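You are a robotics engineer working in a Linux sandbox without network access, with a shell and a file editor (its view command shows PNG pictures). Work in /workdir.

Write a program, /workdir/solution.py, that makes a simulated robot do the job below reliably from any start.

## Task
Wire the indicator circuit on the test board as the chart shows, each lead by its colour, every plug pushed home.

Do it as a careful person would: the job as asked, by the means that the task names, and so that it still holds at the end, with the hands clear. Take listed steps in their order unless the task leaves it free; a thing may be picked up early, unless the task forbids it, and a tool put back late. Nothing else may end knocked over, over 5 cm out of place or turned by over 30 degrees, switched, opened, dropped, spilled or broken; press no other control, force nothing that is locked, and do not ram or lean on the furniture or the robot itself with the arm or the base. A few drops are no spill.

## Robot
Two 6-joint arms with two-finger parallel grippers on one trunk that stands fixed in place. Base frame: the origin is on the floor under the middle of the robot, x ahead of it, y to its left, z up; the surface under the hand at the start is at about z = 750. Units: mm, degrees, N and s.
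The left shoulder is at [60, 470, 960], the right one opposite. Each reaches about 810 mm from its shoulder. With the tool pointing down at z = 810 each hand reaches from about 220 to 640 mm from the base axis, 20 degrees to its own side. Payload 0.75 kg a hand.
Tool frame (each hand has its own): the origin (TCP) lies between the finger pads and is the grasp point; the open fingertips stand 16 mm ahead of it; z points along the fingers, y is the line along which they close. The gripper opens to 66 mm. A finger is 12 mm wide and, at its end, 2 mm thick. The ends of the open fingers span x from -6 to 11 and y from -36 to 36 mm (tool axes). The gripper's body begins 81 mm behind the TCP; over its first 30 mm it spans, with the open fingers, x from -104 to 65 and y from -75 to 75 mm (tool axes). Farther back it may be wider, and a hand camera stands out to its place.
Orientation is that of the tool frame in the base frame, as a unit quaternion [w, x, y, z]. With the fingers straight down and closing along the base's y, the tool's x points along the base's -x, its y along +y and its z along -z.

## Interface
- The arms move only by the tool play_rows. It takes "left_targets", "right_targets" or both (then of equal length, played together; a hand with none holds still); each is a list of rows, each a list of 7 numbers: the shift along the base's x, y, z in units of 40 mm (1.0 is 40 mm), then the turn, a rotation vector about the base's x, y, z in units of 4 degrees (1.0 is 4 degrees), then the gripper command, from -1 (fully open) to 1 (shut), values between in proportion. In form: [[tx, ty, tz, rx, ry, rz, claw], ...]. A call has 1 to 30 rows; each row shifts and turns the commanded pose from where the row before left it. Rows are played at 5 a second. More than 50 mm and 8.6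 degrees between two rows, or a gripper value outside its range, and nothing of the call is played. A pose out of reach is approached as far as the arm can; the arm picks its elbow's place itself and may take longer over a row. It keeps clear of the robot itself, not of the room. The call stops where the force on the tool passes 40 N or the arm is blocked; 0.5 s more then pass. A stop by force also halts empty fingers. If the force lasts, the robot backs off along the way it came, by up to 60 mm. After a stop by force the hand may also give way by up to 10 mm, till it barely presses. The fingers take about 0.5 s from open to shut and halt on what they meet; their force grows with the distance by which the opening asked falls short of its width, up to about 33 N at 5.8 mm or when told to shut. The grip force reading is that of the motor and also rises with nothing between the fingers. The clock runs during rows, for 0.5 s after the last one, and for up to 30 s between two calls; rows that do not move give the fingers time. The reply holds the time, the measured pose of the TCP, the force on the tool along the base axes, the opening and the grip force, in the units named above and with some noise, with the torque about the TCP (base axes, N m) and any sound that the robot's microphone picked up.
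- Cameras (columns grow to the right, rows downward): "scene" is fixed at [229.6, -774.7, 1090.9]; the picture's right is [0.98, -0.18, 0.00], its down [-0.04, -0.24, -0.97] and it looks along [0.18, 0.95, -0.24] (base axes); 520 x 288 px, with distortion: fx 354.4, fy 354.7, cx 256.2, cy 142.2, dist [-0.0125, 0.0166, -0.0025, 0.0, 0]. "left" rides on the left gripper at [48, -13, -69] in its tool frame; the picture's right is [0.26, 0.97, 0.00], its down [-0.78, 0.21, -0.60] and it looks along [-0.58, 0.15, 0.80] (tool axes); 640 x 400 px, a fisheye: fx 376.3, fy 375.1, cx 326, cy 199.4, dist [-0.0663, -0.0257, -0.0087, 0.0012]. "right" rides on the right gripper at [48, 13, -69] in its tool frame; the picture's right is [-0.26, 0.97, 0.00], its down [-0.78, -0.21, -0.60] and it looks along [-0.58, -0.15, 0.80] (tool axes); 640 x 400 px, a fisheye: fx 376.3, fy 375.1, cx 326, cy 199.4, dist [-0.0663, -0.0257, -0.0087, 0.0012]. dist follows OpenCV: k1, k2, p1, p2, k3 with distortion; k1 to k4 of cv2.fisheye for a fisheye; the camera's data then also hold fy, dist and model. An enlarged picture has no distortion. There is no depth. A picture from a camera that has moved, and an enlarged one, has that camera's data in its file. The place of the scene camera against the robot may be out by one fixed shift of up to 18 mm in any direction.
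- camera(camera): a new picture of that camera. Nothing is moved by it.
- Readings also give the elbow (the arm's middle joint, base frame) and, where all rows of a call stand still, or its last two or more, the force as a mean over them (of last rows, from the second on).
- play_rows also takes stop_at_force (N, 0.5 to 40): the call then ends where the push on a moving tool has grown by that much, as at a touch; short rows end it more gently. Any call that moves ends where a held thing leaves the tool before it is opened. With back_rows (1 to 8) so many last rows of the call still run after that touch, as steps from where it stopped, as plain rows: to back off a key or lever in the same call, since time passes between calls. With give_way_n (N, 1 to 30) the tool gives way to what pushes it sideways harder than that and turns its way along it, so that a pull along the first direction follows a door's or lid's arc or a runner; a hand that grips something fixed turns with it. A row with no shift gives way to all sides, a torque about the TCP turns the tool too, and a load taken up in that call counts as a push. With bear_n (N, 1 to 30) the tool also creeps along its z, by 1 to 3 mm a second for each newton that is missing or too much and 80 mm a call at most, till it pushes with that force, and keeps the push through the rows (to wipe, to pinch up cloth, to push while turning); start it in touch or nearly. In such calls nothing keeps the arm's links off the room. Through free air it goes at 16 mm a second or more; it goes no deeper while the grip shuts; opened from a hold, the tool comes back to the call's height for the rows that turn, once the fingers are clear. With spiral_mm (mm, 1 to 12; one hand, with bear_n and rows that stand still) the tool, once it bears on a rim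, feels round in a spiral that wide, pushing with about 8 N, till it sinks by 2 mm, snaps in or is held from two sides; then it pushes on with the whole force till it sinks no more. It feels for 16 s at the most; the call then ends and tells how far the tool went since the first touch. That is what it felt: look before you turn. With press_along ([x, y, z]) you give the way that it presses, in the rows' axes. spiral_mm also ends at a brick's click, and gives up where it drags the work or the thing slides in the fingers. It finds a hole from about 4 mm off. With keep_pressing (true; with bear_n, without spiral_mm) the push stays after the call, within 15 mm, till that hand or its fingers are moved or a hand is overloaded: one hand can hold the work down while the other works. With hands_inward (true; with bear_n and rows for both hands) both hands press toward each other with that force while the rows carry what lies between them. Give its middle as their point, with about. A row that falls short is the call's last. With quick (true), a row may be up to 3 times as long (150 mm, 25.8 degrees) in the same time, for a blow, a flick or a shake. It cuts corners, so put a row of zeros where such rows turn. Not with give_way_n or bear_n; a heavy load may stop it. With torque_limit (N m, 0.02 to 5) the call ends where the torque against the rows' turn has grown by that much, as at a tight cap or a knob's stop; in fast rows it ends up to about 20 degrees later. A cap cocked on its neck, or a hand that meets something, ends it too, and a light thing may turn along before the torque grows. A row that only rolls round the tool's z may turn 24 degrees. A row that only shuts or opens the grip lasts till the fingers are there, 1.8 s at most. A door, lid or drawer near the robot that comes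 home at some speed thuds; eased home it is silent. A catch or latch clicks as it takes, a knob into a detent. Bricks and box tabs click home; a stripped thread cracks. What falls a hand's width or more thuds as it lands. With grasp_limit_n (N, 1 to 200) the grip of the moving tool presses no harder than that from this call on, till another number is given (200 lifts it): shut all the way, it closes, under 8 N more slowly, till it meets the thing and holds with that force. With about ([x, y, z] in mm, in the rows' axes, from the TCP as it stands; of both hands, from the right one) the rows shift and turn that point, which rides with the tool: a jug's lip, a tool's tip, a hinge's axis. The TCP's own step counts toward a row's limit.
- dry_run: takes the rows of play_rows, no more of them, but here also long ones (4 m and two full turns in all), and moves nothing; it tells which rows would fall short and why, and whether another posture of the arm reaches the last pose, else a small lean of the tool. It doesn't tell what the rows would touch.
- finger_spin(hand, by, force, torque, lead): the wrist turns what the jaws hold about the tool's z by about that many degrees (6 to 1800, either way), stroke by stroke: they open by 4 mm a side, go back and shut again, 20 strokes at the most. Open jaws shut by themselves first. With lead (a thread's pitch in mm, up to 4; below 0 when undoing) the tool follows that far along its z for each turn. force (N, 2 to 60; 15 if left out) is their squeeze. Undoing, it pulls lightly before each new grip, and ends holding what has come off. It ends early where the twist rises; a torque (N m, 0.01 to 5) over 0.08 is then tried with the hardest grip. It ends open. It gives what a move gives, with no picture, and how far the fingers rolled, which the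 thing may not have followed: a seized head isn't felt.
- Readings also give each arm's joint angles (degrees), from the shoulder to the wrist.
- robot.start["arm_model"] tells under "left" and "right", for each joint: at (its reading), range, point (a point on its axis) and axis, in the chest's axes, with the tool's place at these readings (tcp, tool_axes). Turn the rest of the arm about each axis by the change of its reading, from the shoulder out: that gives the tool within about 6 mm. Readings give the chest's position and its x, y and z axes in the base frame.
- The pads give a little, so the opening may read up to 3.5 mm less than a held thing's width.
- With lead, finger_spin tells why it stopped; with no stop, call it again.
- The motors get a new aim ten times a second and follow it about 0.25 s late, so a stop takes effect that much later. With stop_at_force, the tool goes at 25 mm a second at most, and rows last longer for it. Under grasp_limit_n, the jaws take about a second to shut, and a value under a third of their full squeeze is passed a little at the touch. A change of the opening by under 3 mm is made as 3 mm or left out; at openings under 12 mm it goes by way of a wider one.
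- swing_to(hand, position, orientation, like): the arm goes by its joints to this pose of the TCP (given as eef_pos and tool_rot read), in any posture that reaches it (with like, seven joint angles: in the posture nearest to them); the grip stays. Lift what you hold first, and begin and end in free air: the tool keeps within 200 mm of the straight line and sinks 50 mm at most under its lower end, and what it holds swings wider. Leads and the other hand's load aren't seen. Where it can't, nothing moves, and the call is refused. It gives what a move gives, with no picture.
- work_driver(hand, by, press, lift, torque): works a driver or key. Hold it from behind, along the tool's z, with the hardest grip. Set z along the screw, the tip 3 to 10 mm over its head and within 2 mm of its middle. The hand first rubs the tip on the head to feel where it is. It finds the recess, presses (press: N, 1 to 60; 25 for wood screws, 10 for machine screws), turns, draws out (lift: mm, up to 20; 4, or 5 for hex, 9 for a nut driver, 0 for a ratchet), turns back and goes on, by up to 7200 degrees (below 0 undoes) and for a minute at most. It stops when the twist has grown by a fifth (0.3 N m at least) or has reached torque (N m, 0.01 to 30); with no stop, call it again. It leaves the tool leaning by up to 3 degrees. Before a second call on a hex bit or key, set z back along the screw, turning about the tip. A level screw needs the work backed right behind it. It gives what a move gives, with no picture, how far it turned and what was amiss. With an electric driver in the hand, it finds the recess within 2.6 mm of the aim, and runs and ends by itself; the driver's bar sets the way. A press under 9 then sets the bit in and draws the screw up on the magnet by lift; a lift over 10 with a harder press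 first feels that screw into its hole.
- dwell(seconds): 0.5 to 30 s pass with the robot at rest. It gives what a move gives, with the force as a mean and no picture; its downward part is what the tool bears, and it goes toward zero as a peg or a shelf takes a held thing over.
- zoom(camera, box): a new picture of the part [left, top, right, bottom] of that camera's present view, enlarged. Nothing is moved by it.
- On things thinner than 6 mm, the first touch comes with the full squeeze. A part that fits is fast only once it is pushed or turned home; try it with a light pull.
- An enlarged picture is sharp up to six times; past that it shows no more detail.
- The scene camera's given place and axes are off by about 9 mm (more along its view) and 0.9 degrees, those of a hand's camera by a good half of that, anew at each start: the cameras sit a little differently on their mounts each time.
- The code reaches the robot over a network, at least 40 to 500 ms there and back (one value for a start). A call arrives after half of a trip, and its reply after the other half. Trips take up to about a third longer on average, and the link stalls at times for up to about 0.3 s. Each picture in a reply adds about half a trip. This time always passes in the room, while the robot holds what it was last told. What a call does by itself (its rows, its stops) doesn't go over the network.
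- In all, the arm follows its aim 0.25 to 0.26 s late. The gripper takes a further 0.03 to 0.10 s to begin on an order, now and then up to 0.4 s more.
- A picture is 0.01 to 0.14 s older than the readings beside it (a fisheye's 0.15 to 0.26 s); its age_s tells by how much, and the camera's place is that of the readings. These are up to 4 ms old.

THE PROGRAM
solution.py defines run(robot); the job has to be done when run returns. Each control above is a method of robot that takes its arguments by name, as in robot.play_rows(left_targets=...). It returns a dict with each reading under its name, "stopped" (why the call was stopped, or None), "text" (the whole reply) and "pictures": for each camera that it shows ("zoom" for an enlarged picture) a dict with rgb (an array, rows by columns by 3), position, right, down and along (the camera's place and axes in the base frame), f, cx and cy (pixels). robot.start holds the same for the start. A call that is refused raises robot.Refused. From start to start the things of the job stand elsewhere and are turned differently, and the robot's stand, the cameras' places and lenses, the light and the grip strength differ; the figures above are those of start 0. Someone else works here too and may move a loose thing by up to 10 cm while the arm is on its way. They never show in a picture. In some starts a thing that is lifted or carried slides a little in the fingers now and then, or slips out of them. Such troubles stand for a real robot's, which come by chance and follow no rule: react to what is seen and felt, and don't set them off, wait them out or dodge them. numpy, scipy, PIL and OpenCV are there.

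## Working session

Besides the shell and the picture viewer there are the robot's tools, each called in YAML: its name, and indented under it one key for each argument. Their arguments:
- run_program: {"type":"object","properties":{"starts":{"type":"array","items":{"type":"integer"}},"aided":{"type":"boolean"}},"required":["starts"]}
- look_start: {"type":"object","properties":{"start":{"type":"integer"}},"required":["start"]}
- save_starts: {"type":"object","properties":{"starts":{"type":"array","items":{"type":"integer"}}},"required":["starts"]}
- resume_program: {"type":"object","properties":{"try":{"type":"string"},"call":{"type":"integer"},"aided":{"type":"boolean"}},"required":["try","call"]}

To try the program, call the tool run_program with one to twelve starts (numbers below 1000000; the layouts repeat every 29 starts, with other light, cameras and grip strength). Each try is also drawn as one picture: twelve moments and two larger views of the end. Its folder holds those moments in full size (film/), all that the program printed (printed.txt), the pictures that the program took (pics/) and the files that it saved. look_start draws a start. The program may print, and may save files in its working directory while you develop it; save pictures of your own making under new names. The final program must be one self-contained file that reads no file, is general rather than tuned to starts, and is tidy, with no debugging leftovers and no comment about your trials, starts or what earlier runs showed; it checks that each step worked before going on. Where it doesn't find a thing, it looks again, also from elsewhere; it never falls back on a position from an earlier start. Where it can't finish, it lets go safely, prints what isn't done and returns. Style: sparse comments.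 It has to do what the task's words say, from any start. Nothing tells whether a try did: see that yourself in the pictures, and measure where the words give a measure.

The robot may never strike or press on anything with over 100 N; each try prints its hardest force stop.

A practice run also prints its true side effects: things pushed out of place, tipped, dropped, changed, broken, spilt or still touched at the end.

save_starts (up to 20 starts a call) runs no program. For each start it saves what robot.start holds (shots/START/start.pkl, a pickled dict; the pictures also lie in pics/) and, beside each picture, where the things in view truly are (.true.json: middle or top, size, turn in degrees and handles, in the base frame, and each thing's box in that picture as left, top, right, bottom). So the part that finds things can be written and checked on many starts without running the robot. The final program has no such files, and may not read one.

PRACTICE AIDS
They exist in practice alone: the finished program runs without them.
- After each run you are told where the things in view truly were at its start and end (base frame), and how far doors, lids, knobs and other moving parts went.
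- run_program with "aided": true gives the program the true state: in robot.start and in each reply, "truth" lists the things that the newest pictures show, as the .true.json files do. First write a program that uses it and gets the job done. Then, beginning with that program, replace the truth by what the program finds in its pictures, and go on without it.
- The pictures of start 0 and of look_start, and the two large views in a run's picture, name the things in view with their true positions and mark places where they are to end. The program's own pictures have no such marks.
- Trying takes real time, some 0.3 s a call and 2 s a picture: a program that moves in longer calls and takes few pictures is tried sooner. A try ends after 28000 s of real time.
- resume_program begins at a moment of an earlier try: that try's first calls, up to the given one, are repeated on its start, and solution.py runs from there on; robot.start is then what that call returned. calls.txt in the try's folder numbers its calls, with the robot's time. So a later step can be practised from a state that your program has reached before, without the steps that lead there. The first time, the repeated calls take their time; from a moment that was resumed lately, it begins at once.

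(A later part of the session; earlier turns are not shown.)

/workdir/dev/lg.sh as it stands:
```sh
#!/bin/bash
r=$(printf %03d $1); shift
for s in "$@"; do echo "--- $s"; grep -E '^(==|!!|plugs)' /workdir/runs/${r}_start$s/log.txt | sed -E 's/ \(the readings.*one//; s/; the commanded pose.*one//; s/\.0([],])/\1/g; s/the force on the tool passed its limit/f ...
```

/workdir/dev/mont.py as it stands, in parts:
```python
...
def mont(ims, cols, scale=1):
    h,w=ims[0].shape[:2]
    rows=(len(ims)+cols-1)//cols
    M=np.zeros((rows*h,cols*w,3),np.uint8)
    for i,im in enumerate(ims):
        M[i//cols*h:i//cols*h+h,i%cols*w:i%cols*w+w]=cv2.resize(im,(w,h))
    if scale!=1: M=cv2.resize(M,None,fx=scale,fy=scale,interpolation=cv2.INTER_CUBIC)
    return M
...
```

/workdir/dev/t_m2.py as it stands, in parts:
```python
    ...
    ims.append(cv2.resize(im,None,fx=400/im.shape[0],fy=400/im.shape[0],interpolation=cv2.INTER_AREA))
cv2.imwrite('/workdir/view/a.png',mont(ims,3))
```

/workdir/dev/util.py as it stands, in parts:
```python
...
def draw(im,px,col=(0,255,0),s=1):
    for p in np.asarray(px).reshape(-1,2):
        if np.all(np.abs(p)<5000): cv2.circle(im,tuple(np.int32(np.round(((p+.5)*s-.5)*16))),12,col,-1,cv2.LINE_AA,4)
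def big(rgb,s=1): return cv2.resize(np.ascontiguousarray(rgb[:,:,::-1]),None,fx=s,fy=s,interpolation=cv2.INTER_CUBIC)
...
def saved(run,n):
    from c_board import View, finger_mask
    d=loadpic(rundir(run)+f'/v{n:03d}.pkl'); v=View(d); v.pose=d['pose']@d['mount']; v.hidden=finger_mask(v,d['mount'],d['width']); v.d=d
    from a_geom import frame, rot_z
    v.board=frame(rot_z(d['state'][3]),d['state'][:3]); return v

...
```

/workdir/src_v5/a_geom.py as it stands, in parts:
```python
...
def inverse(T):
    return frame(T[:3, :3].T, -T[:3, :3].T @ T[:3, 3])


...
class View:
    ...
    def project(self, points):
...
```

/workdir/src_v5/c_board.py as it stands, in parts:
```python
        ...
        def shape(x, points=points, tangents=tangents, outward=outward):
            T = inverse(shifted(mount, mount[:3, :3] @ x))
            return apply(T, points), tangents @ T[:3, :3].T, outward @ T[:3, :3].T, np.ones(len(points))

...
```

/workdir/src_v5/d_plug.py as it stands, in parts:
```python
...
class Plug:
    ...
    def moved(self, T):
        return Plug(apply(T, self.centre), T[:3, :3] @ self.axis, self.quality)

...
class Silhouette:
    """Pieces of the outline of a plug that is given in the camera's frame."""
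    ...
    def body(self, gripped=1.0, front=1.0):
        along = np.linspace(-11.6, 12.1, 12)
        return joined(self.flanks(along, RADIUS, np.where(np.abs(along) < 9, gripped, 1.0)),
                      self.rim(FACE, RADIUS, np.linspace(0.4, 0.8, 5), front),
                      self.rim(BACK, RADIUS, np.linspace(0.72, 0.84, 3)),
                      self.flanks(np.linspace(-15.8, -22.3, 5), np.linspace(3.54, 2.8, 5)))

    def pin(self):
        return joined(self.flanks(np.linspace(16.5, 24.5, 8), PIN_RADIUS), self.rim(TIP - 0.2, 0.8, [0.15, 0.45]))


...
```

```bash
cd /workdir; dev/lg.sh 42 6 17 19 21 | grep -v '^plugs' | cut -c1-110
```

```text
--- 6
== green [ 335. -239.  753.] -89 3 right 0.8 34
== green [322. 131. 759.] 165 1 left 1.1 88
== regrip green [341. 173. 756.] 135 0.0 114
== yellow [272. 118. 749.] 91 5 right 0.2 158
== yellow [ 308. -247.  751.] -157 6 right 0.1 219
== blue [ 384. -222.  753.] -99 7 right 0.1 264
== lift out blue right [ 384. -208.  756.] [383. 142. 756.] 5.5 286
== blue [ 376. -139.  755.] -101 7 right 2.6 323
!! lost command [ 0.8  3.8 -0.4  0.6 -0.5  0.7] [ 54.  64.  47. -17. 104. -20.] 338
!! lost command [ 0.8  3.8 -0.4  0.6 -0.5  0.7] [ 54.  64.  47. -17. 104. -20.] 338
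!! blue a blue plug is not properly in the fingers 345
== blue [398. 148. 759.] 179 2 left 5.3 354
== regrip blue [303. 132. 756.] 164 0.0 379
== regrip blue [303. 192. 756.] 179 0.3 397
!! again 470
!! again 527
!! again 585
!! blue a blue plug would not go into its socket 587
== put down blue left [343. 211. 756.] 98 3.1 591
== blue [340. 215. 763.] 131 2 left 1.8 624
== blue [ 372. -133.  757.] -136 7 right 8.1 670
== red [401. 211. 750.] 96 0 left 2.6 735
== red [362. -83. 747.] -126 4 left 1.9 787
--- 17
!! route left 6 [ 257.  329. 1056.] [ 480.  140. 1030.] 7
== yellow [268. 133. 752.] 90 5 right 0.2 32
== yellow [ 296. -245.  753.] -171 6 right 0.1 81
!! yellow a yellow plug is no longer where it was 83
== yellow [ 297. -246.  756.] -172 6 right 5.1 93
!! yellow a yellow plug is no longer where it was 95
== yellow [ 297. -245.  755.] -171 6 right 10.1 105
!! yellow a yellow plug is no longer where it was 107
== unplug yellow 131
== lift out yellow right [ 347. -180.  756.] [345. 170. 756.] 2.3 159
== rake [ 474. -217.  753.] right 185
== green [ 452. -220.  751.] -91 3 right 0.1 207
== lift out green right [345.  60. 756.] [ 347. -290.  756.] 2.3 232
== red [ 388. -120.  750.] -90 4 right 3.2 256
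== regrip red [ 406. -120.  756.] -60 2.5 275
== red [409. 156. 750.] 114 0 left 1.7 321
== green [ 346. -292.  751.] -89 3 right 1.5 377
== green [315.  95. 753.] 155 1 left 0.1 424
== blue [ 395. -233.  752.] -88 2 right 0.1 477
== lift out blue right [ 407. -220.  756.] [407. 130. 756.] 2.4 498
== blue [ 350. -144.  755.] -102 7 right 3.3 523
== blue [426. -28. 758.] 155 2 right 3.6 569
== regrip blue [427. -41. 756.] 95 0.0 591
== regrip blue [ 327. -121.  756.] 140 0.0 612
== yellow [ 374. -104.  750.] -86 5 right 2.3 657
!! again 695
== yellow [410.  -5. 751.] 113 6 right 0.7 749
--- 19
== blue [467. 265. 756.] 86 2 left 7.4 34
!! route left 23 [385. 403. 959.] [464. 227. 824.] 34
!! again 121
== blue [ 433. -114.  754.] -67 7 right 0.7 155
== green [461.  89. 756.] 75 1 left 6.4 201
!! green a green plug has turned out of reach 206
== rake [463.  89. 757.] left 229
== green [ 373. -250.  754.] -108 3 right 10.6 249
== rake [467. 102. 759.] left 310
== green [448.  98. 755.] 117 1 left 9.1 331
== regrip green [301. 131. 756.] 102 0.0 353
== regrip green [421.  71. 756.] 27 0.0 374
!! green a green plug has slid in the fingers 398
== put down green left [301.  91. 756.] 158 3.4 400
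== green [305.  95. 761.] 178 1 left 0.1 430
== regrip green [301.  51. 756.] -167 0.5 451
== regrip green [301.  -9. 756.] -152 0.0 471
== red [ 348. -170.  744.] -91 4 right 0.1 509
== lift out red right [ 361. -189.  756.] [361. 161. 756.] 1.0 530
== red [357. 165. 749.] 69 0 left 1.6 556
== red [350. -84. 750.] -133 4 left 1.7 609
== yellow [ 303. -120.  752.] -125 6 right 3.6 666
== yellow [413.  95. 750.] 110 5 right 0.7 717
== regrip yellow [381.  31. 756.] 110 0.0 741
== regrip yellow [341.  11. 756.] 110 0.1 761
--- 21
== blue [434. 181. 756.] 85 2 left 0.2 30
== blue [ 405. -175.  754.] -126 7 right 2.5 84
== yellow [266. 163. 750.] 91 5 right 0.2 129
== yellow [ 313. -195.  757.] -163 6 right 0.7 209
== green [ 344. -227.  750.] -102 3 right 0.1 275
== lift out green right [ 399. -229.  756.] [399. 121. 756.] 1.5 299
== green [ 351. -154.  752.] -101 3 right 5.4 324
!! lost command [-1.8  3.3 -1.5 -1.8 -1.5  0.1] [ 57.  59.  61. -18.  96. -23.] 345
== green [407. 135. 758.] 163 1 left 3.6 375
== regrip green [319. 171. 756.] 148 0.0 402
== regrip green [299. 131. 756.] 163 0.0 421
!! green a green plug has slid in the fingers 444
== put down green left [299.  91. 756.] 158 3.1 448
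== green [327.  89. 760.] -137 1 left 0.1 477
== red [ 382. -138.  754.] -82 4 right 1.1 527
== red [372. 198. 757.] 121 0 left 0.1 579
```

```bash
cd /workdir; for s in 3 26 17 19 6 9 11 12 13 20 21; do echo "--- $s"; grep -E '^(held|== regrip|   lean|grasp)' runs/042_start$s/log.txt | awk '/^grasp/{g=$0; next} /^held/{ if (pend) {print "      -> " $0; pend=0} ; last=$0; next} /^== regrip/{print "  " g; print "  " last; print "  " $0; pend=1; g=""; next} {print "      " $0}' | cut -c1-100; done | grep -v '^ *$' | sed -E 's/cost=[0-9.]+, //'
```

```text
--- 3
  grasp Grasp(lean=38, skew=0)
  held 54 11.2 [-1.9 -6.  37.5] 0.96 209
  == regrip blue [361. 197. 756.] 119 0.0 211
         lean 44 [ 1.3  0.1 -1. ]
      -> held 56 11.2 [-2.7 -3.1 42.4] 0.95 229
  grasp Grasp(lean=20, skew=0)
  held 128 11.2 [-1.1 -2.8 20. ] 0.95 480
  == regrip green [302. 158. 756.] 179 0.0 482
         lean 32 [ 1.  -1.4  1.8]
         lean 44 [-1.3 -2.4  1.6]
      -> held 130 11.2 [-1.5 -1.6 32. ] 0.92 501
--- 26
  grasp Grasp(lean=20, skew=0)
  held 64 10.8 [-2.3 -1.1 18.7] 0.79 209
  == regrip green [327.  83. 756.] -134 0.0 211
         lean 31 [ 1.7 -0.7  2.5]
         lean 44 [ 1.8 -0.2  2.4]
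      -> held 66 10.8 [-2.7 -0.6 31.3] 0.95 231
  grasp Grasp(lean=20, skew=0)
  held 93 11.2 [-1.6 -1.2 18.6] 0.82 332
  == regrip red [407. 123. 756.] 52 0.0 334
         lean 31 [ 0.3 -2.4  1.4]
         lean 44 [ 1.4 -4.8  1.6]
      -> held 95 10.8 [-1.9 -0.3 29.5] 0.87 353
  grasp Grasp(lean=20, skew=0)
  held 109 10.8 [-0.6 -0.5 22.6] 0.68 409
  == regrip red [347.  43. 756.] -134 0.2 411
         lean 33 [ 0.7 -0.9  2.2]
         lean 44 [-0.4 -2.   2.2]
      -> held 111 10.8 [-1.1 -0.4 34. ] 0.93 429
  grasp Grasp(lean=38, skew=0)
  held 140 10.8 [-4.9 -5.5 36.3] 0.83 532
  == regrip yellow [ 309. -237.  756.] -167 0.0 534
         lean 44 [0.6 0.6 1. ]
      -> held 142 10.8 [-5.5 -5.9 37.6] 0.69 554
  held 142 10.8 [-5.5 -5.9 37.6] 0.69 554
  == regrip yellow [ 309. -177.  756.] 163 0.0 556
         lean 44 [-2.2 -0.8  0.9]
      -> held 144 10.8 [-3.9 -2.2 34.9] 0.71 577
--- 17
  grasp Grasp(lean=38, skew=10)
  held 71 10.6 [-0.5 -5.1 37.9] 0.76 273
  == regrip red [ 406. -120.  756.] -60 2.5 275
         lean 44 [1.3 2.9 2.3]
      -> held 73 11.0 [-1.2 -1.6 43.6] 0.8 296
  grasp Grasp(lean=10, skew=0)
  held 152 11.0 [-2.2 -4.9 15.6] 0.81 589
  == regrip blue [427. -41. 756.] 95 0.0 591
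         lean 30 [3.  1.7 0.9]
         lean 44 [6.2 1.  3.6]
      -> held 154 11.0 [-3.3 -0.6 28.9] 0.97 610
  held 154 11.0 [-3.3 -0.6 28.9] 0.97 610
  == regrip blue [ 327. -121.  756.] 140 0.0 612
         lean 44 [-1.7  1.2  1.2]
      -> held 156 11.0 [-3.5 -1.2 27.1] 0.95 627
--- 19
  grasp Grasp(lean=0, skew=0)
  held 92 11.1 [-1.8 -1.8 -0.4] 0.8 351
  == regrip green [301. 131. 756.] 102 0.0 353
         lean 14 [ 1.4 -2.3  2.1]
         lean 29 [ 1.6 -3.6  2.8]
         lean 44 [ 0.6 -2.9  2.5]
      -> held 94 11.1 [-2.9 -0.8 23.7] 0.93 372
  held 94 11.1 [-2.9 -0.8 23.7] 0.93 372
  == regrip green [421.  71. 756.] 27 0.0 374
         lean 34 [1.8 0.1 1.2]
         lean 44 [ 2.2 -0.4  1.2]
      -> held 96 11.1 [-3.  -1.2 23.4] 0.95 393
  grasp Grasp(lean=38, skew=0)
  held 110 10.8 [-2.1 -5.6 36.5] 0.92 449
  == regrip green [301.  51. 756.] -167 0.5 451
         lean 44 [0.7 0.4 0. ]
      -> held 112 11.1 [-3.4 -4.7 39. ] 0.89 469
  held 112 11.1 [-3.4 -4.7 39. ] 0.89 469
  == regrip green [301.  -9. 756.] -152 0.0 471
         lean 44 [0.6 0.1 0.9]
      -> held 114 11.1 [-3.6 -5.4 38.8] 0.92 489
  grasp Grasp(lean=38, skew=-10)
  held 181 11.1 [-1.1 -6.9 36.1] 0.91 739
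  == regrip yellow [381.  31. 756.] 110 0.0 741
         lean 44 [1.3 1.  2.5]
      -> held 183 11.1 [-2.  -6.6 43.6] 0.88 759
  held 183 11.1 [-2.  -6.6 43.6] 0.88 759
  == regrip yellow [341.  11. 756.] 110 0.1 761
         lean 44 [1.2 0.6 1. ]
      -> held 185 11.1 [-2.2 -5.9 43.3] 0.86 782
--- 6
  grasp Grasp(lean=34, skew=0)
  held 35 11.2 [-2.7 -4.8 31.1] 0.83 112
  == regrip green [341. 173. 756.] 135 0.0 114
         lean 44 [-0.5  0.3  0.6]
      -> held 37 11.2 [-2.8 -3.6 36.1] 0.8 131
  grasp Grasp(lean=10, skew=0)
  held 99 11.2 [-1.3  0.8 26.2] 0.76 377
  == regrip blue [303. 132. 756.] 164 0.0 379
         lean 44 [0.4 0.9 1. ]
      -> held 101 11.2 [-0.8 -0.8 25.4] 0.8 395
  held 101 11.2 [-0.8 -0.8 25.4] 0.8 395
  == regrip blue [303. 192. 756.] 179 0.3 397
         lean 44 [ 2.7 -0.4  1.3]
      -> held 103 11.2 [-0.7 -1.3 29.7] 0.81 414
--- 9
  grasp Grasp(lean=38, skew=0)
  held 46 10.8 [-3.1 -7.9 35.8] 0.89 147
  == regrip red [ 298. -129.  756.] -79 0.0 149
         lean 44 [ 0.8  0.2 -0.9]
      -> held 48 11.0 [-3.2 -3.5 42. ] 0.84 171
  grasp Grasp(lean=0, skew=0)
  held 157 11.0 [-1.5 -2.1 -2.1] 0.8 564
  == regrip yellow [ 342. -150.  756.] -95 0.0 566
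         lean 13 [2.5 0.5 1.7]
         lean 29 [3.9 2.2 2.4]
         lean 44 [3.9 2.9 2.5]
      -> held 159 11.0 [-2.7 -0.7 28.6] 0.98 587
  held 159 11.0 [-2.7 -0.7 28.6] 0.98 587
  == regrip yellow [322. -90. 756.] -65 0.0 589
         lean 44 [1.1 1.8 2.2]
      -> held 161 11.0 [-2.8 -0.6 29.4] 0.93 608
--- 11
  grasp Grasp(lean=10, skew=0)
  held 69 11.2 [-3.  -1.4 15.7] 0.88 257
  == regrip blue [ 386. -126.  756.] -70 0.0 259
         lean 30 [1.5 0.7 1.4]
         lean 44 [2.9 2.  1.3]
      -> held 71 11.2 [-3.3 -0.  31.3] 0.95 278
--- 12
--- 13
--- 20
  grasp Grasp(lean=20, skew=0)
  held 130 11.1 [-0.2 -1.5 24.1] 0.95 475
  == regrip blue [ 365. -149.  756.] -88 0.0 477
         lean 44 [1.7 2.1 1.3]
      -> held 132 11.1 [-0.4 -1.3 29. ] 0.96 495
--- 21
  grasp Grasp(lean=10, skew=0)
  held 100 11.0 [-2.2 -1.3 11.7] 0.81 400
  == regrip green [319. 171. 756.] 148 0.0 402
         lean 28 [ 1.8 -1.7  1.7]
         lean 44 [ 2.9 -2.1  1.8]
      -> held 102 11.0 [-2.5  0.3 20. ] 0.8 419
  held 102 11.0 [-2.5  0.3 20. ] 0.8 419
  == regrip green [299. 131. 756.] 163 0.0 421
         lean 32 [ 1.3 -1.1  1.6]
         lean 44 [ 1.1 -0.8  1.9]
      -> held 104 11.0 [-2.5  0.4 23.5] 0.82 440
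```

```bash
cd /workdir; grep -n -A22 '^def regrip' src_v4/h_hand.py src_v3/h_hand.py | cut -c1-170; ls runs | cut -c1-3 | uniq -c | tail -16 | tr '\n' ' '; for f in runs/03[3-6]*/log.txt; do grep -E '^(held|== regrip|grasp|!!)' $f | awk '/^grasp/{next} /^!!/{if(pend){print "  " last " => " $0; pend=0}; next} /^held/{ if (pend) {print "  " last " -> " $0; pend=0} ; last=$0; next} /^== regrip/{pend=1}' | cut -c1-130; done | head -70
```

```text
src_v4/h_hand.py:201:def regrip(arm, colour, place, grasp):
src_v4/h_hand.py-202-    """Sets the held plug down and leans the barely opened fingers round it, so that its lead can't swing it away."""
src_v4/h_hand.py-203-    sag = set_down(arm, place, grasp)
src_v4/h_hand.py-204-    plug = Plug(arm.at(arm.load.centre), place.axis)
src_v4/h_hand.py-205-    arm.open_to(17)
src_v4/h_hand.py-206-    for lean in np.linspace(grasp.lean, BEST.lean, int(abs(BEST.lean - grasp.lean) / 20) + 2)[1:]:
src_v4/h_hand.py-207-        arm.slide(grasp_frame(plug, BEST._replace(lean=lean)), sag)
src_v4/h_hand.py-208-        log('   lean', round(lean), (arm.at(PAD) - plug.at(HOLD)).round(1))  #D
src_v4/h_hand.py-209-    for _ in range(3):
src_v4/h_hand.py-210-        plug = look_closely(arm, colour, plug)
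src_v4/h_hand.py-211-        miss = (plug.at(HOLD) - arm.at(PAD)) * [1, 1, 0]
src_v4/h_hand.py-212-        if np.linalg.norm(miss) < 2.5:
src_v4/h_hand.py-213-            break
src_v4/h_hand.py-214-        arm.bear(PAD, sag, miss + 2 * UP)
src_v4/h_hand.py-215-    pinch(arm, colour, plug, BEST, sag)
src_v4/h_hand.py-216-
src_v4/h_hand.py-217-
src_v4/h_hand.py-218-# ---------------------------------------------------------------- plugging in
src_v4/h_hand.py-219-
src_v4/h_hand.py-220-# Where to feel for a socket, along and across the camera's line of sight; along it the pin's place is less sure.
src_v4/h_hand.py-221-DABS = 1.6 * np.array([[0, 0, 0], [0, 0, 0], [1, 0, 0], [-1, 0, 0], [0, 1, 0], [0, -1, 0], [2, 0, 0], [-2, 0, 0]])
src_v4/h_hand.py-222-# Tilts, ahead and aside, to try on a pin that binds.
src_v4/h_hand.py-223-ROCKING = np.array([[0, 0], [2, 0], [-2, 0], [0, 2], [0, -2], [4, 1], [-4, -1], [2, -2], [-2, 2], [6, 0], [-6, 0]])
--
src_v3/h_hand.py:168:def regrip(arm, colour, place, grasp):
src_v3/h_hand.py-169-    """Sets the held plug down and leans the barely opened fingers round it, so that its lead can't swing it away."""
src_v3/h_hand.py-170-    sag = set_down(arm, place, grasp)
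src_v3/h_hand.py-171-    plug = Plug(arm.at(arm.load.centre), place.axis)
src_v3/h_hand.py-172-    arm.open_to(17)
src_v3/h_hand.py-173-    for lean in np.linspace(grasp.lean, BEST.lean, int(abs(BEST.lean - grasp.lean) / 20) + 2)[1:]:
src_v3/h_hand.py-174-        arm.slide(grasp_frame(plug, BEST._replace(lean=lean)), sag)
src_v3/h_hand.py-175-        log('   lean', round(lean), (arm.at(PAD) - plug.at(HOLD)).round(1))  #D
src_v3/h_hand.py-176-    for _ in range(3):
src_v3/h_hand.py-177-        plug = look_closely(arm, colour, plug)
src_v3/h_hand.py-178-        miss = (plug.at(HOLD) - arm.at(PAD)) * [1, 1, 0]
src_v3/h_hand.py-179-        if np.linalg.norm(miss) < 2.5:
src_v3/h_hand.py-180-            break
src_v3/h_hand.py-181-        arm.bear(PAD, sag, miss + 2 * UP)
src_v3/h_hand.py-182-    pinch(arm, colour, plug, BEST, sag)
src_v3/h_hand.py-183-
src_v3/h_hand.py-184-
src_v3/h_hand.py-185-# ---------------------------------------------------------------- plugging in
src_v3/h_hand.py-186-
src_v3/h_hand.py-187-# Where to feel for a socket, along and across the camera's line of sight; along it the pin's place is less sure.
src_v3/h_hand.py-188-DABS = 1.6 * np.array([[0, 0, 0], [0, 0, 0], [1, 0, 0], [-1, 0, 0], [0, 1, 0], [0, -1, 0], [2, 0, 0], [-2, 0, 0]])
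src_v3/h_hand.py-189-# Tilts, ahead and aside, to try on a pin that binds.
src_v3/h_hand.py-190-ROCKING = np.array([[0, 0], [2, 0], [-2, 0], [0, 2], [0, -2], [4, 1], [-4, -1], [2, -2], [-2, 2], [6, 0], [-6, 0]])
      4 027       1 028       1 029       6 030       4 031      12 032       1 033       1 034       1 035      12 036       1 037       1 038       1 039       1 040       1 041      12 042   held 101 11.2 [-2.3 -0.6 18.9] 0.79 383 => !! green a green plug is not properly in the fingers 407
  held 126 10.8 [-1.4 -5.7 36.8] 0.75 470 -> held 128 10.8 [-2.  -2.1 37.2] 0.8 488
  held 143 10.8 [-1.  -5.2 37.1] 0.74 547 -> held 145 10.8 [-1.7 -1.8 36.6] 0.76 564
  held 17 10.6 [-1.6 -6.4 36.4] 0.94 52 -> held 19 11.0 [-0.  -1.8 36.9] 0.94 68
  held 72 11.0 [-3.5 -2.4 27. ] 0.86 273 -> held 76 11.0 [ 1.  -2.7 47.9] 0.83 296
  held 143 11.0 [-1.7  4.6 23.4] 0.67 577 => !! blue a blue plug is not properly in the fingers 599
  held 174 11.0 [-1.6 -9.5 10.7] 0.79 690 => !! blue stopped in row 5 (right hand): the force on the tool passed its limit at 40 N
  held 94 10.9 [-2.3 -5.8 36.8] 0.9 341 -> held 96 10.8 [-1.4 -1.4 37. ] 0.95 362
  held 111 10.7 [-1.5 -2.8 17.8] 0.68 410 => !! green a green plug is not properly in the fingers 433
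  held 32 11.2 [ 0.3 -6.9 36.3] 0.92 131 -> held 34 11.2 [ 0.5 -2.1 36. ] 0.96 153
  held 79 11.2 [-3.5 -5.6 36.5] 0.96 306 -> held 83 11.2 [-3.2 -2.5 34.2] 0.97 332
  held 37 10.8 [-1.2 -3.1 27.9] 1.0 134 -> held 39 10.8 [-3.  -2.6 37.7] 0.93 157
  held 125 10.1 [-1.4 -9.7 35. ] 0.81 504 -> held 129 11.2 [10.  -2.9 41.4] 0.84 527
  held 129 11.2 [10.  -2.9 41.4] 0.84 527 -> held 132 10.8 [-0.1 -1.3 39. ] 0.69 549
  held 159 10.8 [-0.6 -5.1 37.3] 0.95 655 -> held 162 10.8 [-0.8 -1.5 32.8] 0.98 677
  held 232 10.8 [-1.5  3.  27.1] 0.94 986 -> held 234 10.8 [-1.7  4.2 62. ] 0.91 1003
  held 234 10.8 [-1.7  4.2 62. ] 0.91 1003 -> held 236 10.8 [ 0.8 -2.8 35.5] 0.97 1025
  held 39 10.9 [-2.4  3.2 19.2] 0.81 144 -> held 43 10.9 [-11.6  -2.7  43.9] 0.97 165
  held 43 10.9 [-11.6  -2.7  43.9] 0.97 165 => !! red a red plug is no longer where it was 180
  held 57 10.9 [-2.2 -6.3 17.2] 0.91 219 -> held 61 10.9 [-5.9 -3.  39. ] 0.92 247
  held 32 11.2 [-3.8 -6.8 38. ] 0.85 104 -> held 34 11.4 [-3.7 -4.5 41.8] 0.74 121
  held 34 11.4 [-3.7 -4.5 41.8] 0.74 121 => !! yellow stopped in row 1 (right hand): the force on the tool passed its limit at 40 
  held 43 10.9 [-1.1 -9.5 25.8] 0.66 166 -> held 47 10.9 [-10.5   0.5  51.9] 0.87 190
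  held 47 10.9 [-10.5   0.5  51.9] 0.87 190 -> held 51 10.9 [-2.6 -8.  41.8] 0.91 209
  held 51 10.9 [-2.6 -8.  41.8] 0.91 209 -> held 53 10.9 [-5.  -2.6 36.4] 0.93 229
  held 87 11.2 [-1.4 -2.3  7.6] 0.91 372 -> held 91 11.2 [-16.    4.2  54. ] 0.85 399
  held 91 11.2 [-16.    4.2  54. ] 0.85 399 -> held 95 11.2 [-15.6   2.4  49.9] 0.84 421
  held 95 11.2 [-15.6   2.4  49.9] 0.84 421 => !! blue a blue plug is not properly in the fingers 447
  held 116 11.2 [ -2.5  -0.7 -12.6] 0.7 507 -> held 120 11.2 [-15.7  -1.7  30.3] 0.97 530
  held 120 11.2 [-15.7  -1.7  30.3] 0.97 530 -> held 124 11.2 [-14.4   1.6  57. ] 0.79 553
  held 124 11.2 [-14.4   1.6  57. ] 0.79 553 => !! blue a blue plug is no longer where it was 574
  held 177 11.2 [-1.7 -0.6 -5.6] 0.75 775 -> held 181 11.2 [-5.  -3.5 36.4] 0.94 801
  held 231 11.2 [-0.9 -1.6 26.6] 0.98 991 -> held 233 11.2 [-3.6 -1.9 29.6] 0.98 1011
  held 63 10.8 [-2.3 -6.7 41.2] 0.86 229 -> held 65 10.8 [-1.1 -1.5 41.7] 0.87 253
  held 130 11.1 [-1.5 -1.2 16.6] 0.9 538 -> held 132 11.1 [-0.7 -1.6 31.8] 0.81 559
  held 31 10.6 [-3.2 -6.1 35.4] 0.9 115 -> held 34 11.0 [-3.5 -0.6 37.1] 0.81 137
  held 75 11.0 [-3.7 -5.7 33.9] 0.53 278 -> held 77 11.0 [-3.3 -3.  36.2] 0.94 298
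```

```bash
cd /workdir; awk '/^held 103/,/would not go/' runs/042_start6/log.txt | cut -c1-170 | head -90
```

```text
held 103 11.2 [-0.7 -1.3 29.7] 0.81 414
105 c418 tip [-65.3   9.1  17.9] mid [-65.3   8.9] load [ 2.9  0.7 11.7] 61.3 0.56 417/490 ([456, 60, 836], 5)
   free [-1.  -0.4 27.2] 0.62 kept 0.62
107 c421 tip [ 0.2  0.1 12.6] mid [0.3 0.6] load [ 2.9  0.8 11.7] 61.4 0.62 220/278 ([521, 50, 830], 6)
   dab [-0.1  0.3  2.5] [ 0.8 -0.1  0.4] [ 1.  -0.1  0.4]
   read gap 14.3
109 c426 tip [0.2 0.2 0.2] mid [0.1 0.7] load [ 2.9  1.  11.7] 61.4 0.57 255/315 ([521, 50, 818], 6)
   farther 1.3
   dab [0.7 2.  1.2] [ 1.1  1.1 -0. ] [ 1.2  1.1 -0. ]
   dab [-0.6 -0.4  0.7] [-0.2 -0.2  0. ] [-0.1 -0.2 -0.2]
   dab [0.5 1.9 0.4] [ 0.8  1.6 -0.2] [ 0.9  1.7 -0.3]
   dab [-1.1  0.7  0.8] [-0.8 -0.  -0.1] [-0.8  0.  -0.1]
   read gap 13.7
111 c452 tip [-0.3  1.8  0.2] mid [0.3 0.8] load [ 2.3  1.1 12.3] 61.4 0.68 254/310 ([520, 50, 818], 7)
   dab [-0.4  1.6  1.1] [-0.2 -0.3 -0.1] [-0.1 -0.3 -0.2]
   dab [-1.5 -0.4  0.3] [-0.4 -1.   0.1] [-0.1 -1.1 -0.1]
   dab [-0.2  1.9 -0. ] [-0.3  0.5 -0.3] [-0.2  0.4 -0.3]
!! again 470
113 c475 tip [ 9.7 -4.  58.7] mid [10.3 -3.3] load [-0.2  2.8 17.7] 62.3 0.45 None ([524, 46, 877], 7)
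   free [-1.3 -9.  28.2] 0.52 kept 0.48
115 c478 tip [ 2.7  2.8 17.2] mid [2.4 3. ] load [-0.1  2.8 17.8] 62.3 0.48 215/282 ([516, 52, 835], 5)
   free [-1.2 -7.4 26.7] 0.51 kept 0.51
117 c481 tip [-0.5 -0.5  8.1] mid [-0.6 -0.6] load [ 0.   2.8 17.8] 62.3 0.51 271/334 ([513, 48, 826], 5)
   dab [-0.5 -0.1  3.2] [-0.4 -0.  -0.3] [-0.3  0.1 -0.4]
   read gap 13.5
119 c486 tip [-1.   0.3  1.4] mid [-1.2  0.2] load [-1.5  2.7 17. ] 62.4 0.42 252/338 ([513, 49, 818], 5)
   farther 10.4
   dab [0.6 0.2 2.4] [0.  0.4 1.2] [-0.1  0.5  1.1]
   dab [-1.8 -0.4  1.2] [-1.8 -1.8  1. ] [-1.7 -1.6  1. ]
   dab [-1.1 -0.1  1.2] [-0.9 -1.2  0.8] [-0.9 -1.   0.7]
   dab [-3.1 -2.2  0.7] [-2.8 -2.6  0.6] [-2.8 -2.6  0.5]
   read gap 14.4
121 c509 tip [-2.2 -0.9  1.6] mid [-0.7 -1.5] load [-3.5  3.3 18.7] 62.4 0.49 257/344 ([510, 47, 817], 9)
   dab [-2.1 -1.1  1.7] [-1.3 -1.8  1.1] [-1.3 -1.7  0.9]
   dab [-3.2 -2.9  1.1] [-2.7 -3.5  0.9] [-2.5 -3.7  0.7]
   dab [-2.9 -1.4  0.6] [-2.3 -2.6  0.2] [-2.2 -2.5  0. ]
!! again 527
123 c532 tip [-57.1  22.8  20.6] mid [-56.8  23.7] load [-1.9  3.3 20.2] 63.4 0.52 431/515 ([454, 77, 838], 5)
   free [  1.9 -10.4  26.8] 0.38 kept 0.38
load? 125 11.2 [  1.9 -10.1  26.6] 0.38
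   free [-1.4 -8.6 30.2] 0.5 kept 0.5
126 c536 tip [-1.  -1.1 11.4] mid [-0.8 -0.8] load [-1.3  3.3 20.5] 63.3 0.5 296/412 ([511, 52, 829], 5)
   dab [0.1 1.  2.1] [0.9 1.3 0.1] [1.  1.3 0.1]
   read gap 14.0
128 c544 tip [0.2 1.8 3. ] mid [0.1 1.6] load [-3.9  3.3 19.1] 63.4 0.45 259/395 ([512, 54, 818], 4)
   farther 27.8
   dab [1.2 0.8 4.4] [1.  0.8 2.9] [1.  0.9 2.9]
   dab [1.1 1.2 3.5] [2.  0.5 3.5] [1.8 0.8 3.5]
   dab [1.7 3.  4. ] [2.3 0.1 3.9] [2.1 0.1 3.9]
   dab [0.2 0.1 4.5] [ 1.  -0.5  4.2] [ 1.  -0.3  4.3]
   read gap 18.0
130 c567 tip [0.  1.1 5.2] mid [-3.  -0.1] load [-5.6  3.9 21. ] 63.4 0.4 237/383 ([508, 53, 818], 3)
   dab [1.5 0.6 5.6] [1.9 0.8 5.4] [1.8 0.8 5.6]
   dab [ 1.3 -0.2  6.4] [ 1.8 -0.5  6.5] [ 1.7 -0.4  6.6]
   dab [2.4 2.7 6.5] [3.1 0.7 6.3] [2.9 0.7 6.4]
!! again 585
!! blue a blue plug would not go into its socket 587
```

```bash
cd /workdir/dev; cat > ov.py <<'E'
# ov.py RUN/START n.. : saved views with the believed load (of the NEXT saved view) overlaid
from util import *
from d_plug import *
run=sys.argv[1]; ims=[]
for n in map(int,sys.argv[2:]):
    v=saved(run,n); nx=saved(run,n+1)
    im=big(np.uint8((v.rgb/255.)**.7*255))
    ld=nx.d['load'] or v.d['load']
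    if ld is not None:
        s=Silhouette(Plug(*ld).moved(inverse(v.d['mount'])))
        draw(im,v.project(np.concatenate([s.body()[0],s.pin()[0]])),(255,0,255))
    im=cv2.resize(im,None,fx=560/im.shape[0],fy=560/im.shape[0],interpolation=cv2.INTER_AREA); cv2.putText(im,str(n),(4,18),0,.6,(0,255,255),2); ims.append(im)
cv2.imwrite('/workdir/view/a.png',mont(ims,3))
E
python3 ov.py 42/6 103 105 107 111 113 119
```

```text
(no output)
```

View /workdir/view/a.png

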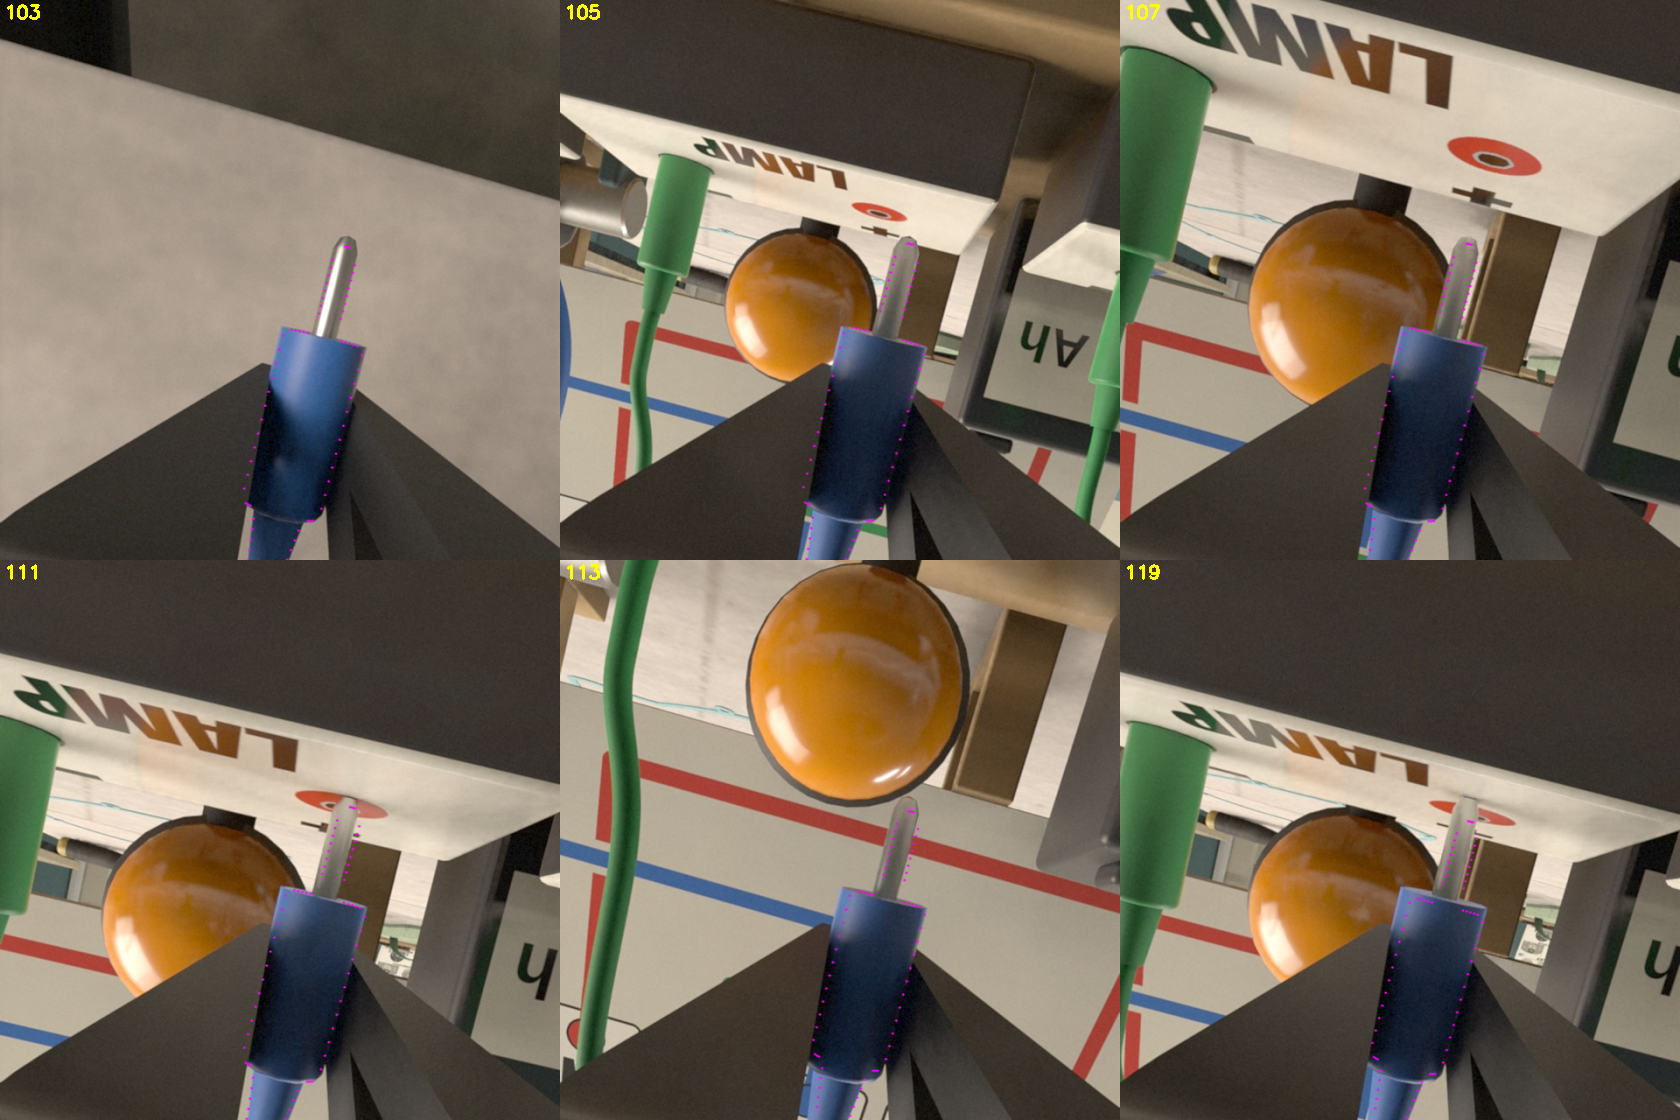

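```bash
cd /workdir; ls -t dev | head -40 | tr '\n' ' '; sed -n 70,153p src/c_board.py; python3 - <<'E'
import pickle
d=pickle.load(open('runs/042_start6/v107.pkl','rb'))
t=d['truth']; t=t['things'] if isinstance(t,dict) else t
for x in t: print(x)
E
```

```text
ov.py t_m3.py t_m2.py t_mount.py cap.py t3.py dbg.py replay.py ed2.py ed1.py x12.py x11.py ctx_.py x10.py lg.sh plan.py sub.py t_r2.py t_r.py x9.py lay.py evf.pkl evh.pkl evh.py t2.py evf.py t1.py x8.py an7.py x7.py x6.py calx.py ctx.py v.py util.py build.py t_sight.py x5.py cal9.py sil.py         for normal, half, other, count in (((1, 0, 0), TOP_DEPTH, TOP_WIDTH, 22), ((0, 1, 0), TOP_WIDTH, TOP_DEPTH, 14)):
            for n in (np.array(normal, float), -np.array(normal, float)):
                along = np.linspace(-1, 1, count)[:, None] * (other / 2 - 3) * np.cross(UP, n)
                points.append([0, y, 0] + n * half / 2 + along)
                outward.append(np.tile(n, (count, 1)))
                ring += [-1] * count
    angles = np.linspace(0, 2 * np.pi, 24, endpoint=False)
    radial = np.stack([np.cos(angles), np.sin(angles), 0 * angles], 1)
    for index, socket in enumerate(SOCKETS):
        points.append(socket + RING * radial + 0.25 * UP)
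        outward.append(-radial)
        ring += [index] * len(angles)
    return np.concatenate(points), np.concatenate(outward), np.array(ring)


BOARD_POINTS, BOARD_OUTWARD, BOARD_RING = board_outline()


def board_shape(T, taken=()):
    """The white tops' rims and the free sockets' rings, for the board at T in the camera's frame."""
    facing = np.sum((inverse(T)[:3, 3] - BOARD_POINTS) * BOARD_OUTWARD, 1) > 0
    points = BOARD_POINTS - np.outer(facing & (BOARD_RING < 0), TOP_PLATE * UP)
    R = T[:3, :3]
    return apply(T, points), np.cross(UP, BOARD_OUTWARD) @ R.T, BOARD_OUTWARD @ R.T, 1.0 - np.isin(BOARD_RING, taken)


def board_pattern(yaw, cell):
    x, y = np.meshgrid(np.arange(-110, 110.1, cell), np.arange(-230, 230.1, cell), indexing="ij")
    u, v = (np.stack([x, y, 0 * x], -1) @ rot_z(yaw))[..., :2].transpose(2, 0, 1)
    v = np.abs(v[..., None] - MODULES).min(-1)
    depth = np.minimum(TOP_DEPTH / 2 - np.abs(u), TOP_WIDTH / 2 - v)
    ring = np.hypot(u, v - PAIR / 2)
    lettered = ((u < -10) & (v < 25) & (depth > 2)) | ((u > 10) & (np.abs(v - PAIR / 2) < 11))
    white = (depth > 0) & ~lettered & (ring > RING)
    dark = ((depth < 0) & (depth > -9)) * 1.0 + (ring < RING) * 3.0
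    return (white / white.sum() - dark / dark.sum()).astype(np.float32)


def board_candidates(view, guess, reach, yaws, heights, count):
    """Coarse matches of the board's pattern round a guess of its frame, best first."""
    cell = 2.0
    x, y = np.meshgrid(np.arange(-110 - reach[0], 110.1 + reach[0], cell),
                       np.arange(-230 - reach[1], 230.1 + reach[1], cell), indexing="ij")
    white = blur(view.rgb.min(2), 1.2 * view.scale)
    patterns = [board_pattern(yaw, cell) for yaw in yaws]
    found = []
    for z in heights:
        px = view.pixels(apply(guess, np.stack([x, y, z + 0 * x], -1)))
        seen = view.shows(px)
        if seen.sum() < 200:
            continue
        plan = sample(white, px)
        level = np.percentile(plan[seen], 90)
        plan = (np.clip((plan / (level + 1) - 0.6) / 0.25, -1, 1) * seen).astype(np.float32)
        for yaw, pattern in zip(yaws, patterns):
            merit = cv2.matchTemplate(plan, pattern, cv2.TM_CCORR)
            for i, j in np.argwhere(merit == cv2.dilate(merit, np.ones((15, 15)))):
                found.append((merit[i, j], i * cell - reach[0], j * cell - reach[1], z, yaw))
    chosen = []
    for _, *place, yaw in sorted(found, reverse=True):
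        if all(np.hypot(place[0] - other[0], place[1] - other[1]) > 12 for other, _ in chosen):
            chosen.append((place, yaw))
        if len(chosen) == count:
            break
    return [guess @ frame(rot_z(yaw), place) for place, yaw in chosen]


class Sighting:
    """The board's frame in the camera's, fitted to views from one place; taken sockets show no ring."""

    def __init__(self, views, guess, spread, reaches, taken=()):
        T = inverse(views[0].pose) @ guess
        self.pivot = SOCKETS[unit(apply(T, SOCKETS))[:, 2].argmax()]
        self.traces = []
        for view in views:
            white = blur(view.rgb.min(2), 0.7)
            self.traces.append(Trace(view, white, lambda x: board_shape(nudged(T, x, self.pivot), taken),
                                     0.15 * np.percentile(white, 95), scale=view.scale, hidden=view.hidden))
        x, self.information = fit(self.traces, np.zeros(6), np.repeat(spread, 3), reaches)
        self.frame = nudged(T, x, self.pivot)
        self.matched = sum(trace.matched().sum() for trace in self.traces)
        self.expected = sum(trace.seen.sum() for trace in self.traces)
        self.merit = self.matched - 0.45 * self.expected
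        self.sound = self.matched > 45 and self.merit > 0
{'name': 'red lead', 'centre': [345.0, 41.0, 755.0], 'corners': [[341.0, -112.0, 756.0], [341.0, -112.0, 756.0], [396.0, 186.0, 756.0], [396.0, 186.0, 756.0]], 'top_z': 758.0}
{'name': 'red plug', 'centre': [342.0, -135.0, 756.0], 'size': [12.0, 12.0, 50.0], 'yaw': -179.0, 'tilt': 90, 'foot_top_z': [749.0, 763.0]}
{'name': 'yellow lead', 'centre': [542.0, -166.0, 887.0], 'corners': [[523.0, -110.0, 832.0], [524.0, -239.0, 895.0], [532.0, -238.0, 908.0], [568.0, -115.0, 907.0]], 'top_z': 923.0}
{'name': 'yellow plug', 'centre': [523.0, -110.0, 804.0], 'size': [12.0, 12.0, 50.0], 'yaw': -1.0, 'tilt': 0, 'foot_top_z': [779.0, 829.0]}
{'name': 'yellow plug', 'centre': [523.0, -174.0, 804.0], 'size': [12.0, 12.0, 50.0], 'yaw': -18.0, 'tilt': 1, 'foot_top_z': [779.0, 829.0]}
{'name': 'blue lead', 'centre': [491.0, -37.0, 825.0], 'corners': [[389.0, -109.0, 756.0], [389.0, -109.0, 756.0], [538.0, -36.0, 869.0], [523.0, 51.0, 858.0]], 'top_z': 886.0}
{'name': 'blue plug', 'centre': [373.0, -125.0, 756.0], 'size': [12.0, 12.0, 50.0], 'yaw': 135.0, 'tilt': 90, 'foot_top_z': [748.0, 765.0]}
{'name': 'blue plug', 'centre': [521.0, 50.0, 830.0], 'size': [12.0, 12.0, 50.0], 'yaw': -149.0, 'tilt': 6, 'foot_top_z': [804.0, 856.0]}
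{'name': 'green lead', 'centre': [530.0, 76.0, 895.0], 'corners': [[521.0, 156.0, 910.0], [523.0, 1.0, 832.0], [539.0, 8.0, 905.0], [521.0, 156.0, 910.0]], 'top_z': 931.0}
{'name': 'green plug', 'centre': [523.0, 114.0, 804.0], 'size': [12.0, 12.0, 50.0], 'yaw': 16.0, 'tilt': 1, 'foot_top_z': [779.0, 829.0]}
{'name': 'green plug', 'centre': [523.0, 2.0, 804.0], 'size': [12.0, 12.0, 50.0], 'yaw': 7.0, 'tilt': 0, 'foot_top_z': [779.0, 829.0]}
```

```bash
cd /workdir; cat dev/evh.py; cat dev/calx.py; cat src/a_geom.py | sed -n 60,142p
```

```text
# evh.py RUN.. : held-plug fit against truth on the looks before a plug goes in
from util import *
from d_plug import *
from multiprocessing import Pool
def one(job):
    run,(col,arm,i,n,off,axis,tc,tt,lc,la,_),sock=job
    v=saved(run,n); m=v.d['mount']; R=v.d['pose'][:3,:3]
    g=Plug([2.3,0,10.9],[.788,0,.616]); p=fit_held(v,m,col,g)
    # truth relative to the socket, the truth's centre being 2 mm toward the pin
    t=tc-sock+2*UP
    tilt=angle_between(aligning(R@la,axis)@R@p.axis,-UP)
    return run,n,col,off-t,off+R@(p.centre-lc)-t,p.quality,p.merit,angle_between(axis,-UP),tilt,tt,p.centre,angle_between(p.axis,UP)
if __name__=='__main__':
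    jobs=[]
    for r in sys.argv[1:]:
        for d in sorted(glob.glob(f'/workdir/runs/{int(r):03d}_start*')):
            run=f'{r}/{d.split("start")[1]}'; C=pickle.load(open(d+'/cal.pkl','rb'))
            y0=[c[6][1]-[192,144,80,32,-32,-80,-144,-192][c[2]] for c in C if c[6][2]<805.5 and c[7]<4]; y0=np.median(y0)
            jobs+=[(run,c,np.array([523,y0+[192,144,80,32,-32,-80,-144,-192][c[2]],793.])) for c in C if c[4][2]>31 and c[7]<12]
    R=Pool().map(one,jobs,4); pickle.dump(R,open('evh.pkl','wb'))
    for k,name in ((3,'logged'),(4,'new')):
        E=np.array([r[k] for r in R]); print(name,len(E),'mean',E.mean(0),'std',E.std(0),'|x|>2.5:',(abs(E[:,0])>2.5).sum())
    q=np.array([r[5] for r in R]); print('quality',np.percentile(q,[0,5,25,50]))
    for r in sorted(R,key=lambda r:-abs(r[4][0]))[:10]: print(r[:3],r[3].round(1),r[4].round(1),round(r[5],2),round(r[8],1),r[9],r[10].round(1),round(r[11]))
from util import *
import collections
rows=[]
for f in sum([glob.glob(f'/workdir/runs/{int(r):03d}_*/cal.pkl') for r in sys.argv[1:]],[]):
    G=collections.defaultdict(list)
    for c,arm,i,n,mid,ax,t,tilt,lc,la,bare in pickle.load(open(f,'rb')):
        if bare and abs(mid[0])<12:
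            p=mid+1.8*ax; ty=t[1]-p[1]
            G[(c,arm,i)].append((p[0]-(t[0]-523), p[2]-(t[2]-793), ty, lc[2], np.degrees(np.arccos(-ax[2])), tilt))
    for k,v in G.items():
        v=np.array(v); print(f.split('/')[-2],k,len(v),'dx %.2f+-%.2f dz %.2f y %.2f tilt est %.1f true %.1f'%(v[:,0].mean(),v[:,0].std(),v[:,1].mean(),v[:,2].mean(),v[:,4].mean(),v[:,5].mean()))

def angle_between(a, b):
    return float(np.degrees(np.arccos(np.clip(unit(a) @ unit(b), -1, 1))))


def wrap(angle):
    return (angle + 180.0) % 360.0 - 180.0


def aligning(a, b):
    """The least rotation that takes direction a to direction b."""
    return turn(unit(np.cross(a, b)) * angle_between(a, b))


def attitude(azimuth, lean, roll=0.0):
    """Tool orientation leaning from straight down toward an azimuth; roll 0 has the camera underneath."""
    return rot_z(azimuth) @ rot_y(180.0 - lean) @ rot_z(roll)


# ---------------------------------------------------------------- pictures

class View:
    """A picture with its lens, the camera's frame and a mask of what the fingers hide."""

    def __init__(self, picture):
        self.rgb = np.asarray(picture["rgb"])
        u, _, vt = np.linalg.svd(np.array([picture["right"], picture["down"], picture["along"]], float).T)
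        self.pose = frame(u @ vt, picture["position"])
        self.focal = np.array([picture["f"], picture.get("fy", picture["f"])], float)
        self.centre = np.array([picture["cx"], picture["cy"]], float)
        self.model = picture.get("model")
        self.dist = np.array(picture.get("dist", np.zeros(5)), float)
        self.size = np.array(self.rgb.shape[1::-1])
        self.scale = self.focal[0] / 376
        self.hidden = np.zeros(self.rgb.shape[:2], np.float32)

    def project(self, points):
        x, y, z = np.moveaxis(np.asarray(points, float), -1, 0)
        k = self.dist
        if self.model == "fisheye":
            r = np.maximum(np.hypot(x, y), 1e-9)
            t = np.arctan2(r, z)
            s = np.minimum(t, 1.15) ** 2
            gain = t * (1 + s * (k[0] + s * (k[1] + s * (k[2] + s * k[3])))) / r
            u, v = x * gain, y * gain
        else:
            u, v = x / np.maximum(z, 1e-3), y / np.maximum(z, 1e-3)
            if self.model is not None:
                s = np.minimum(u * u + v * v, 2.0)
                gain = 1 + s * (k[0] + s * (k[1] + s * k[4]))
                u, v = (u * gain + 2 * k[2] * u * v + k[3] * (s + 2 * u * u),
                        v * gain + k[2] * (s + 2 * v * v) + 2 * k[3] * u * v)
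        return np.stack([u, v], -1) * self.focal + self.centre

    def rays(self, pixels):
        d = (np.asarray(pixels, float) - self.centre) / self.focal
        if self.model != "fisheye":
            return unit(np.concatenate([d, np.ones_like(d[..., :1])], -1))
        bent = np.maximum(np.linalg.norm(d, axis=-1, keepdims=True), 1e-9)
        t, k = bent, self.dist
        for _ in range(12):
            s = np.minimum(t, 1.15) ** 2
            t = bent / (1 + s * (k[0] + s * (k[1] + s * (k[2] + s * k[3]))))
        return np.concatenate([d / bent * np.sin(t), np.cos(t)], -1)

    def inside(self, pixels, margin=2.0):
        return np.all((pixels >= margin) & (pixels <= self.size - 1 - margin), -1)

    def pixels(self, points):
        return self.project(apply(inverse(self.pose), points))

    def shows(self, pixels, margin=2.0):
        return self.inside(pixels, margin) & (sample(self.hidden, pixels) < 0.5)


def sample(image, pixels):
    grid = np.ascontiguousarray(pixels, np.float32).reshape(-1, pixels.shape[-2], 2)
    values = cv2.remap(image, grid, None, cv2.INTER_LINEAR, borderMode=cv2.BORDER_REPLICATE)
    return values.reshape(pixels.shape[:-1] + image.shape[2:])


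def blur(image, sigma):
    return cv2.GaussianBlur(np.asarray(image, np.float32), (0, 0), sigma)
```

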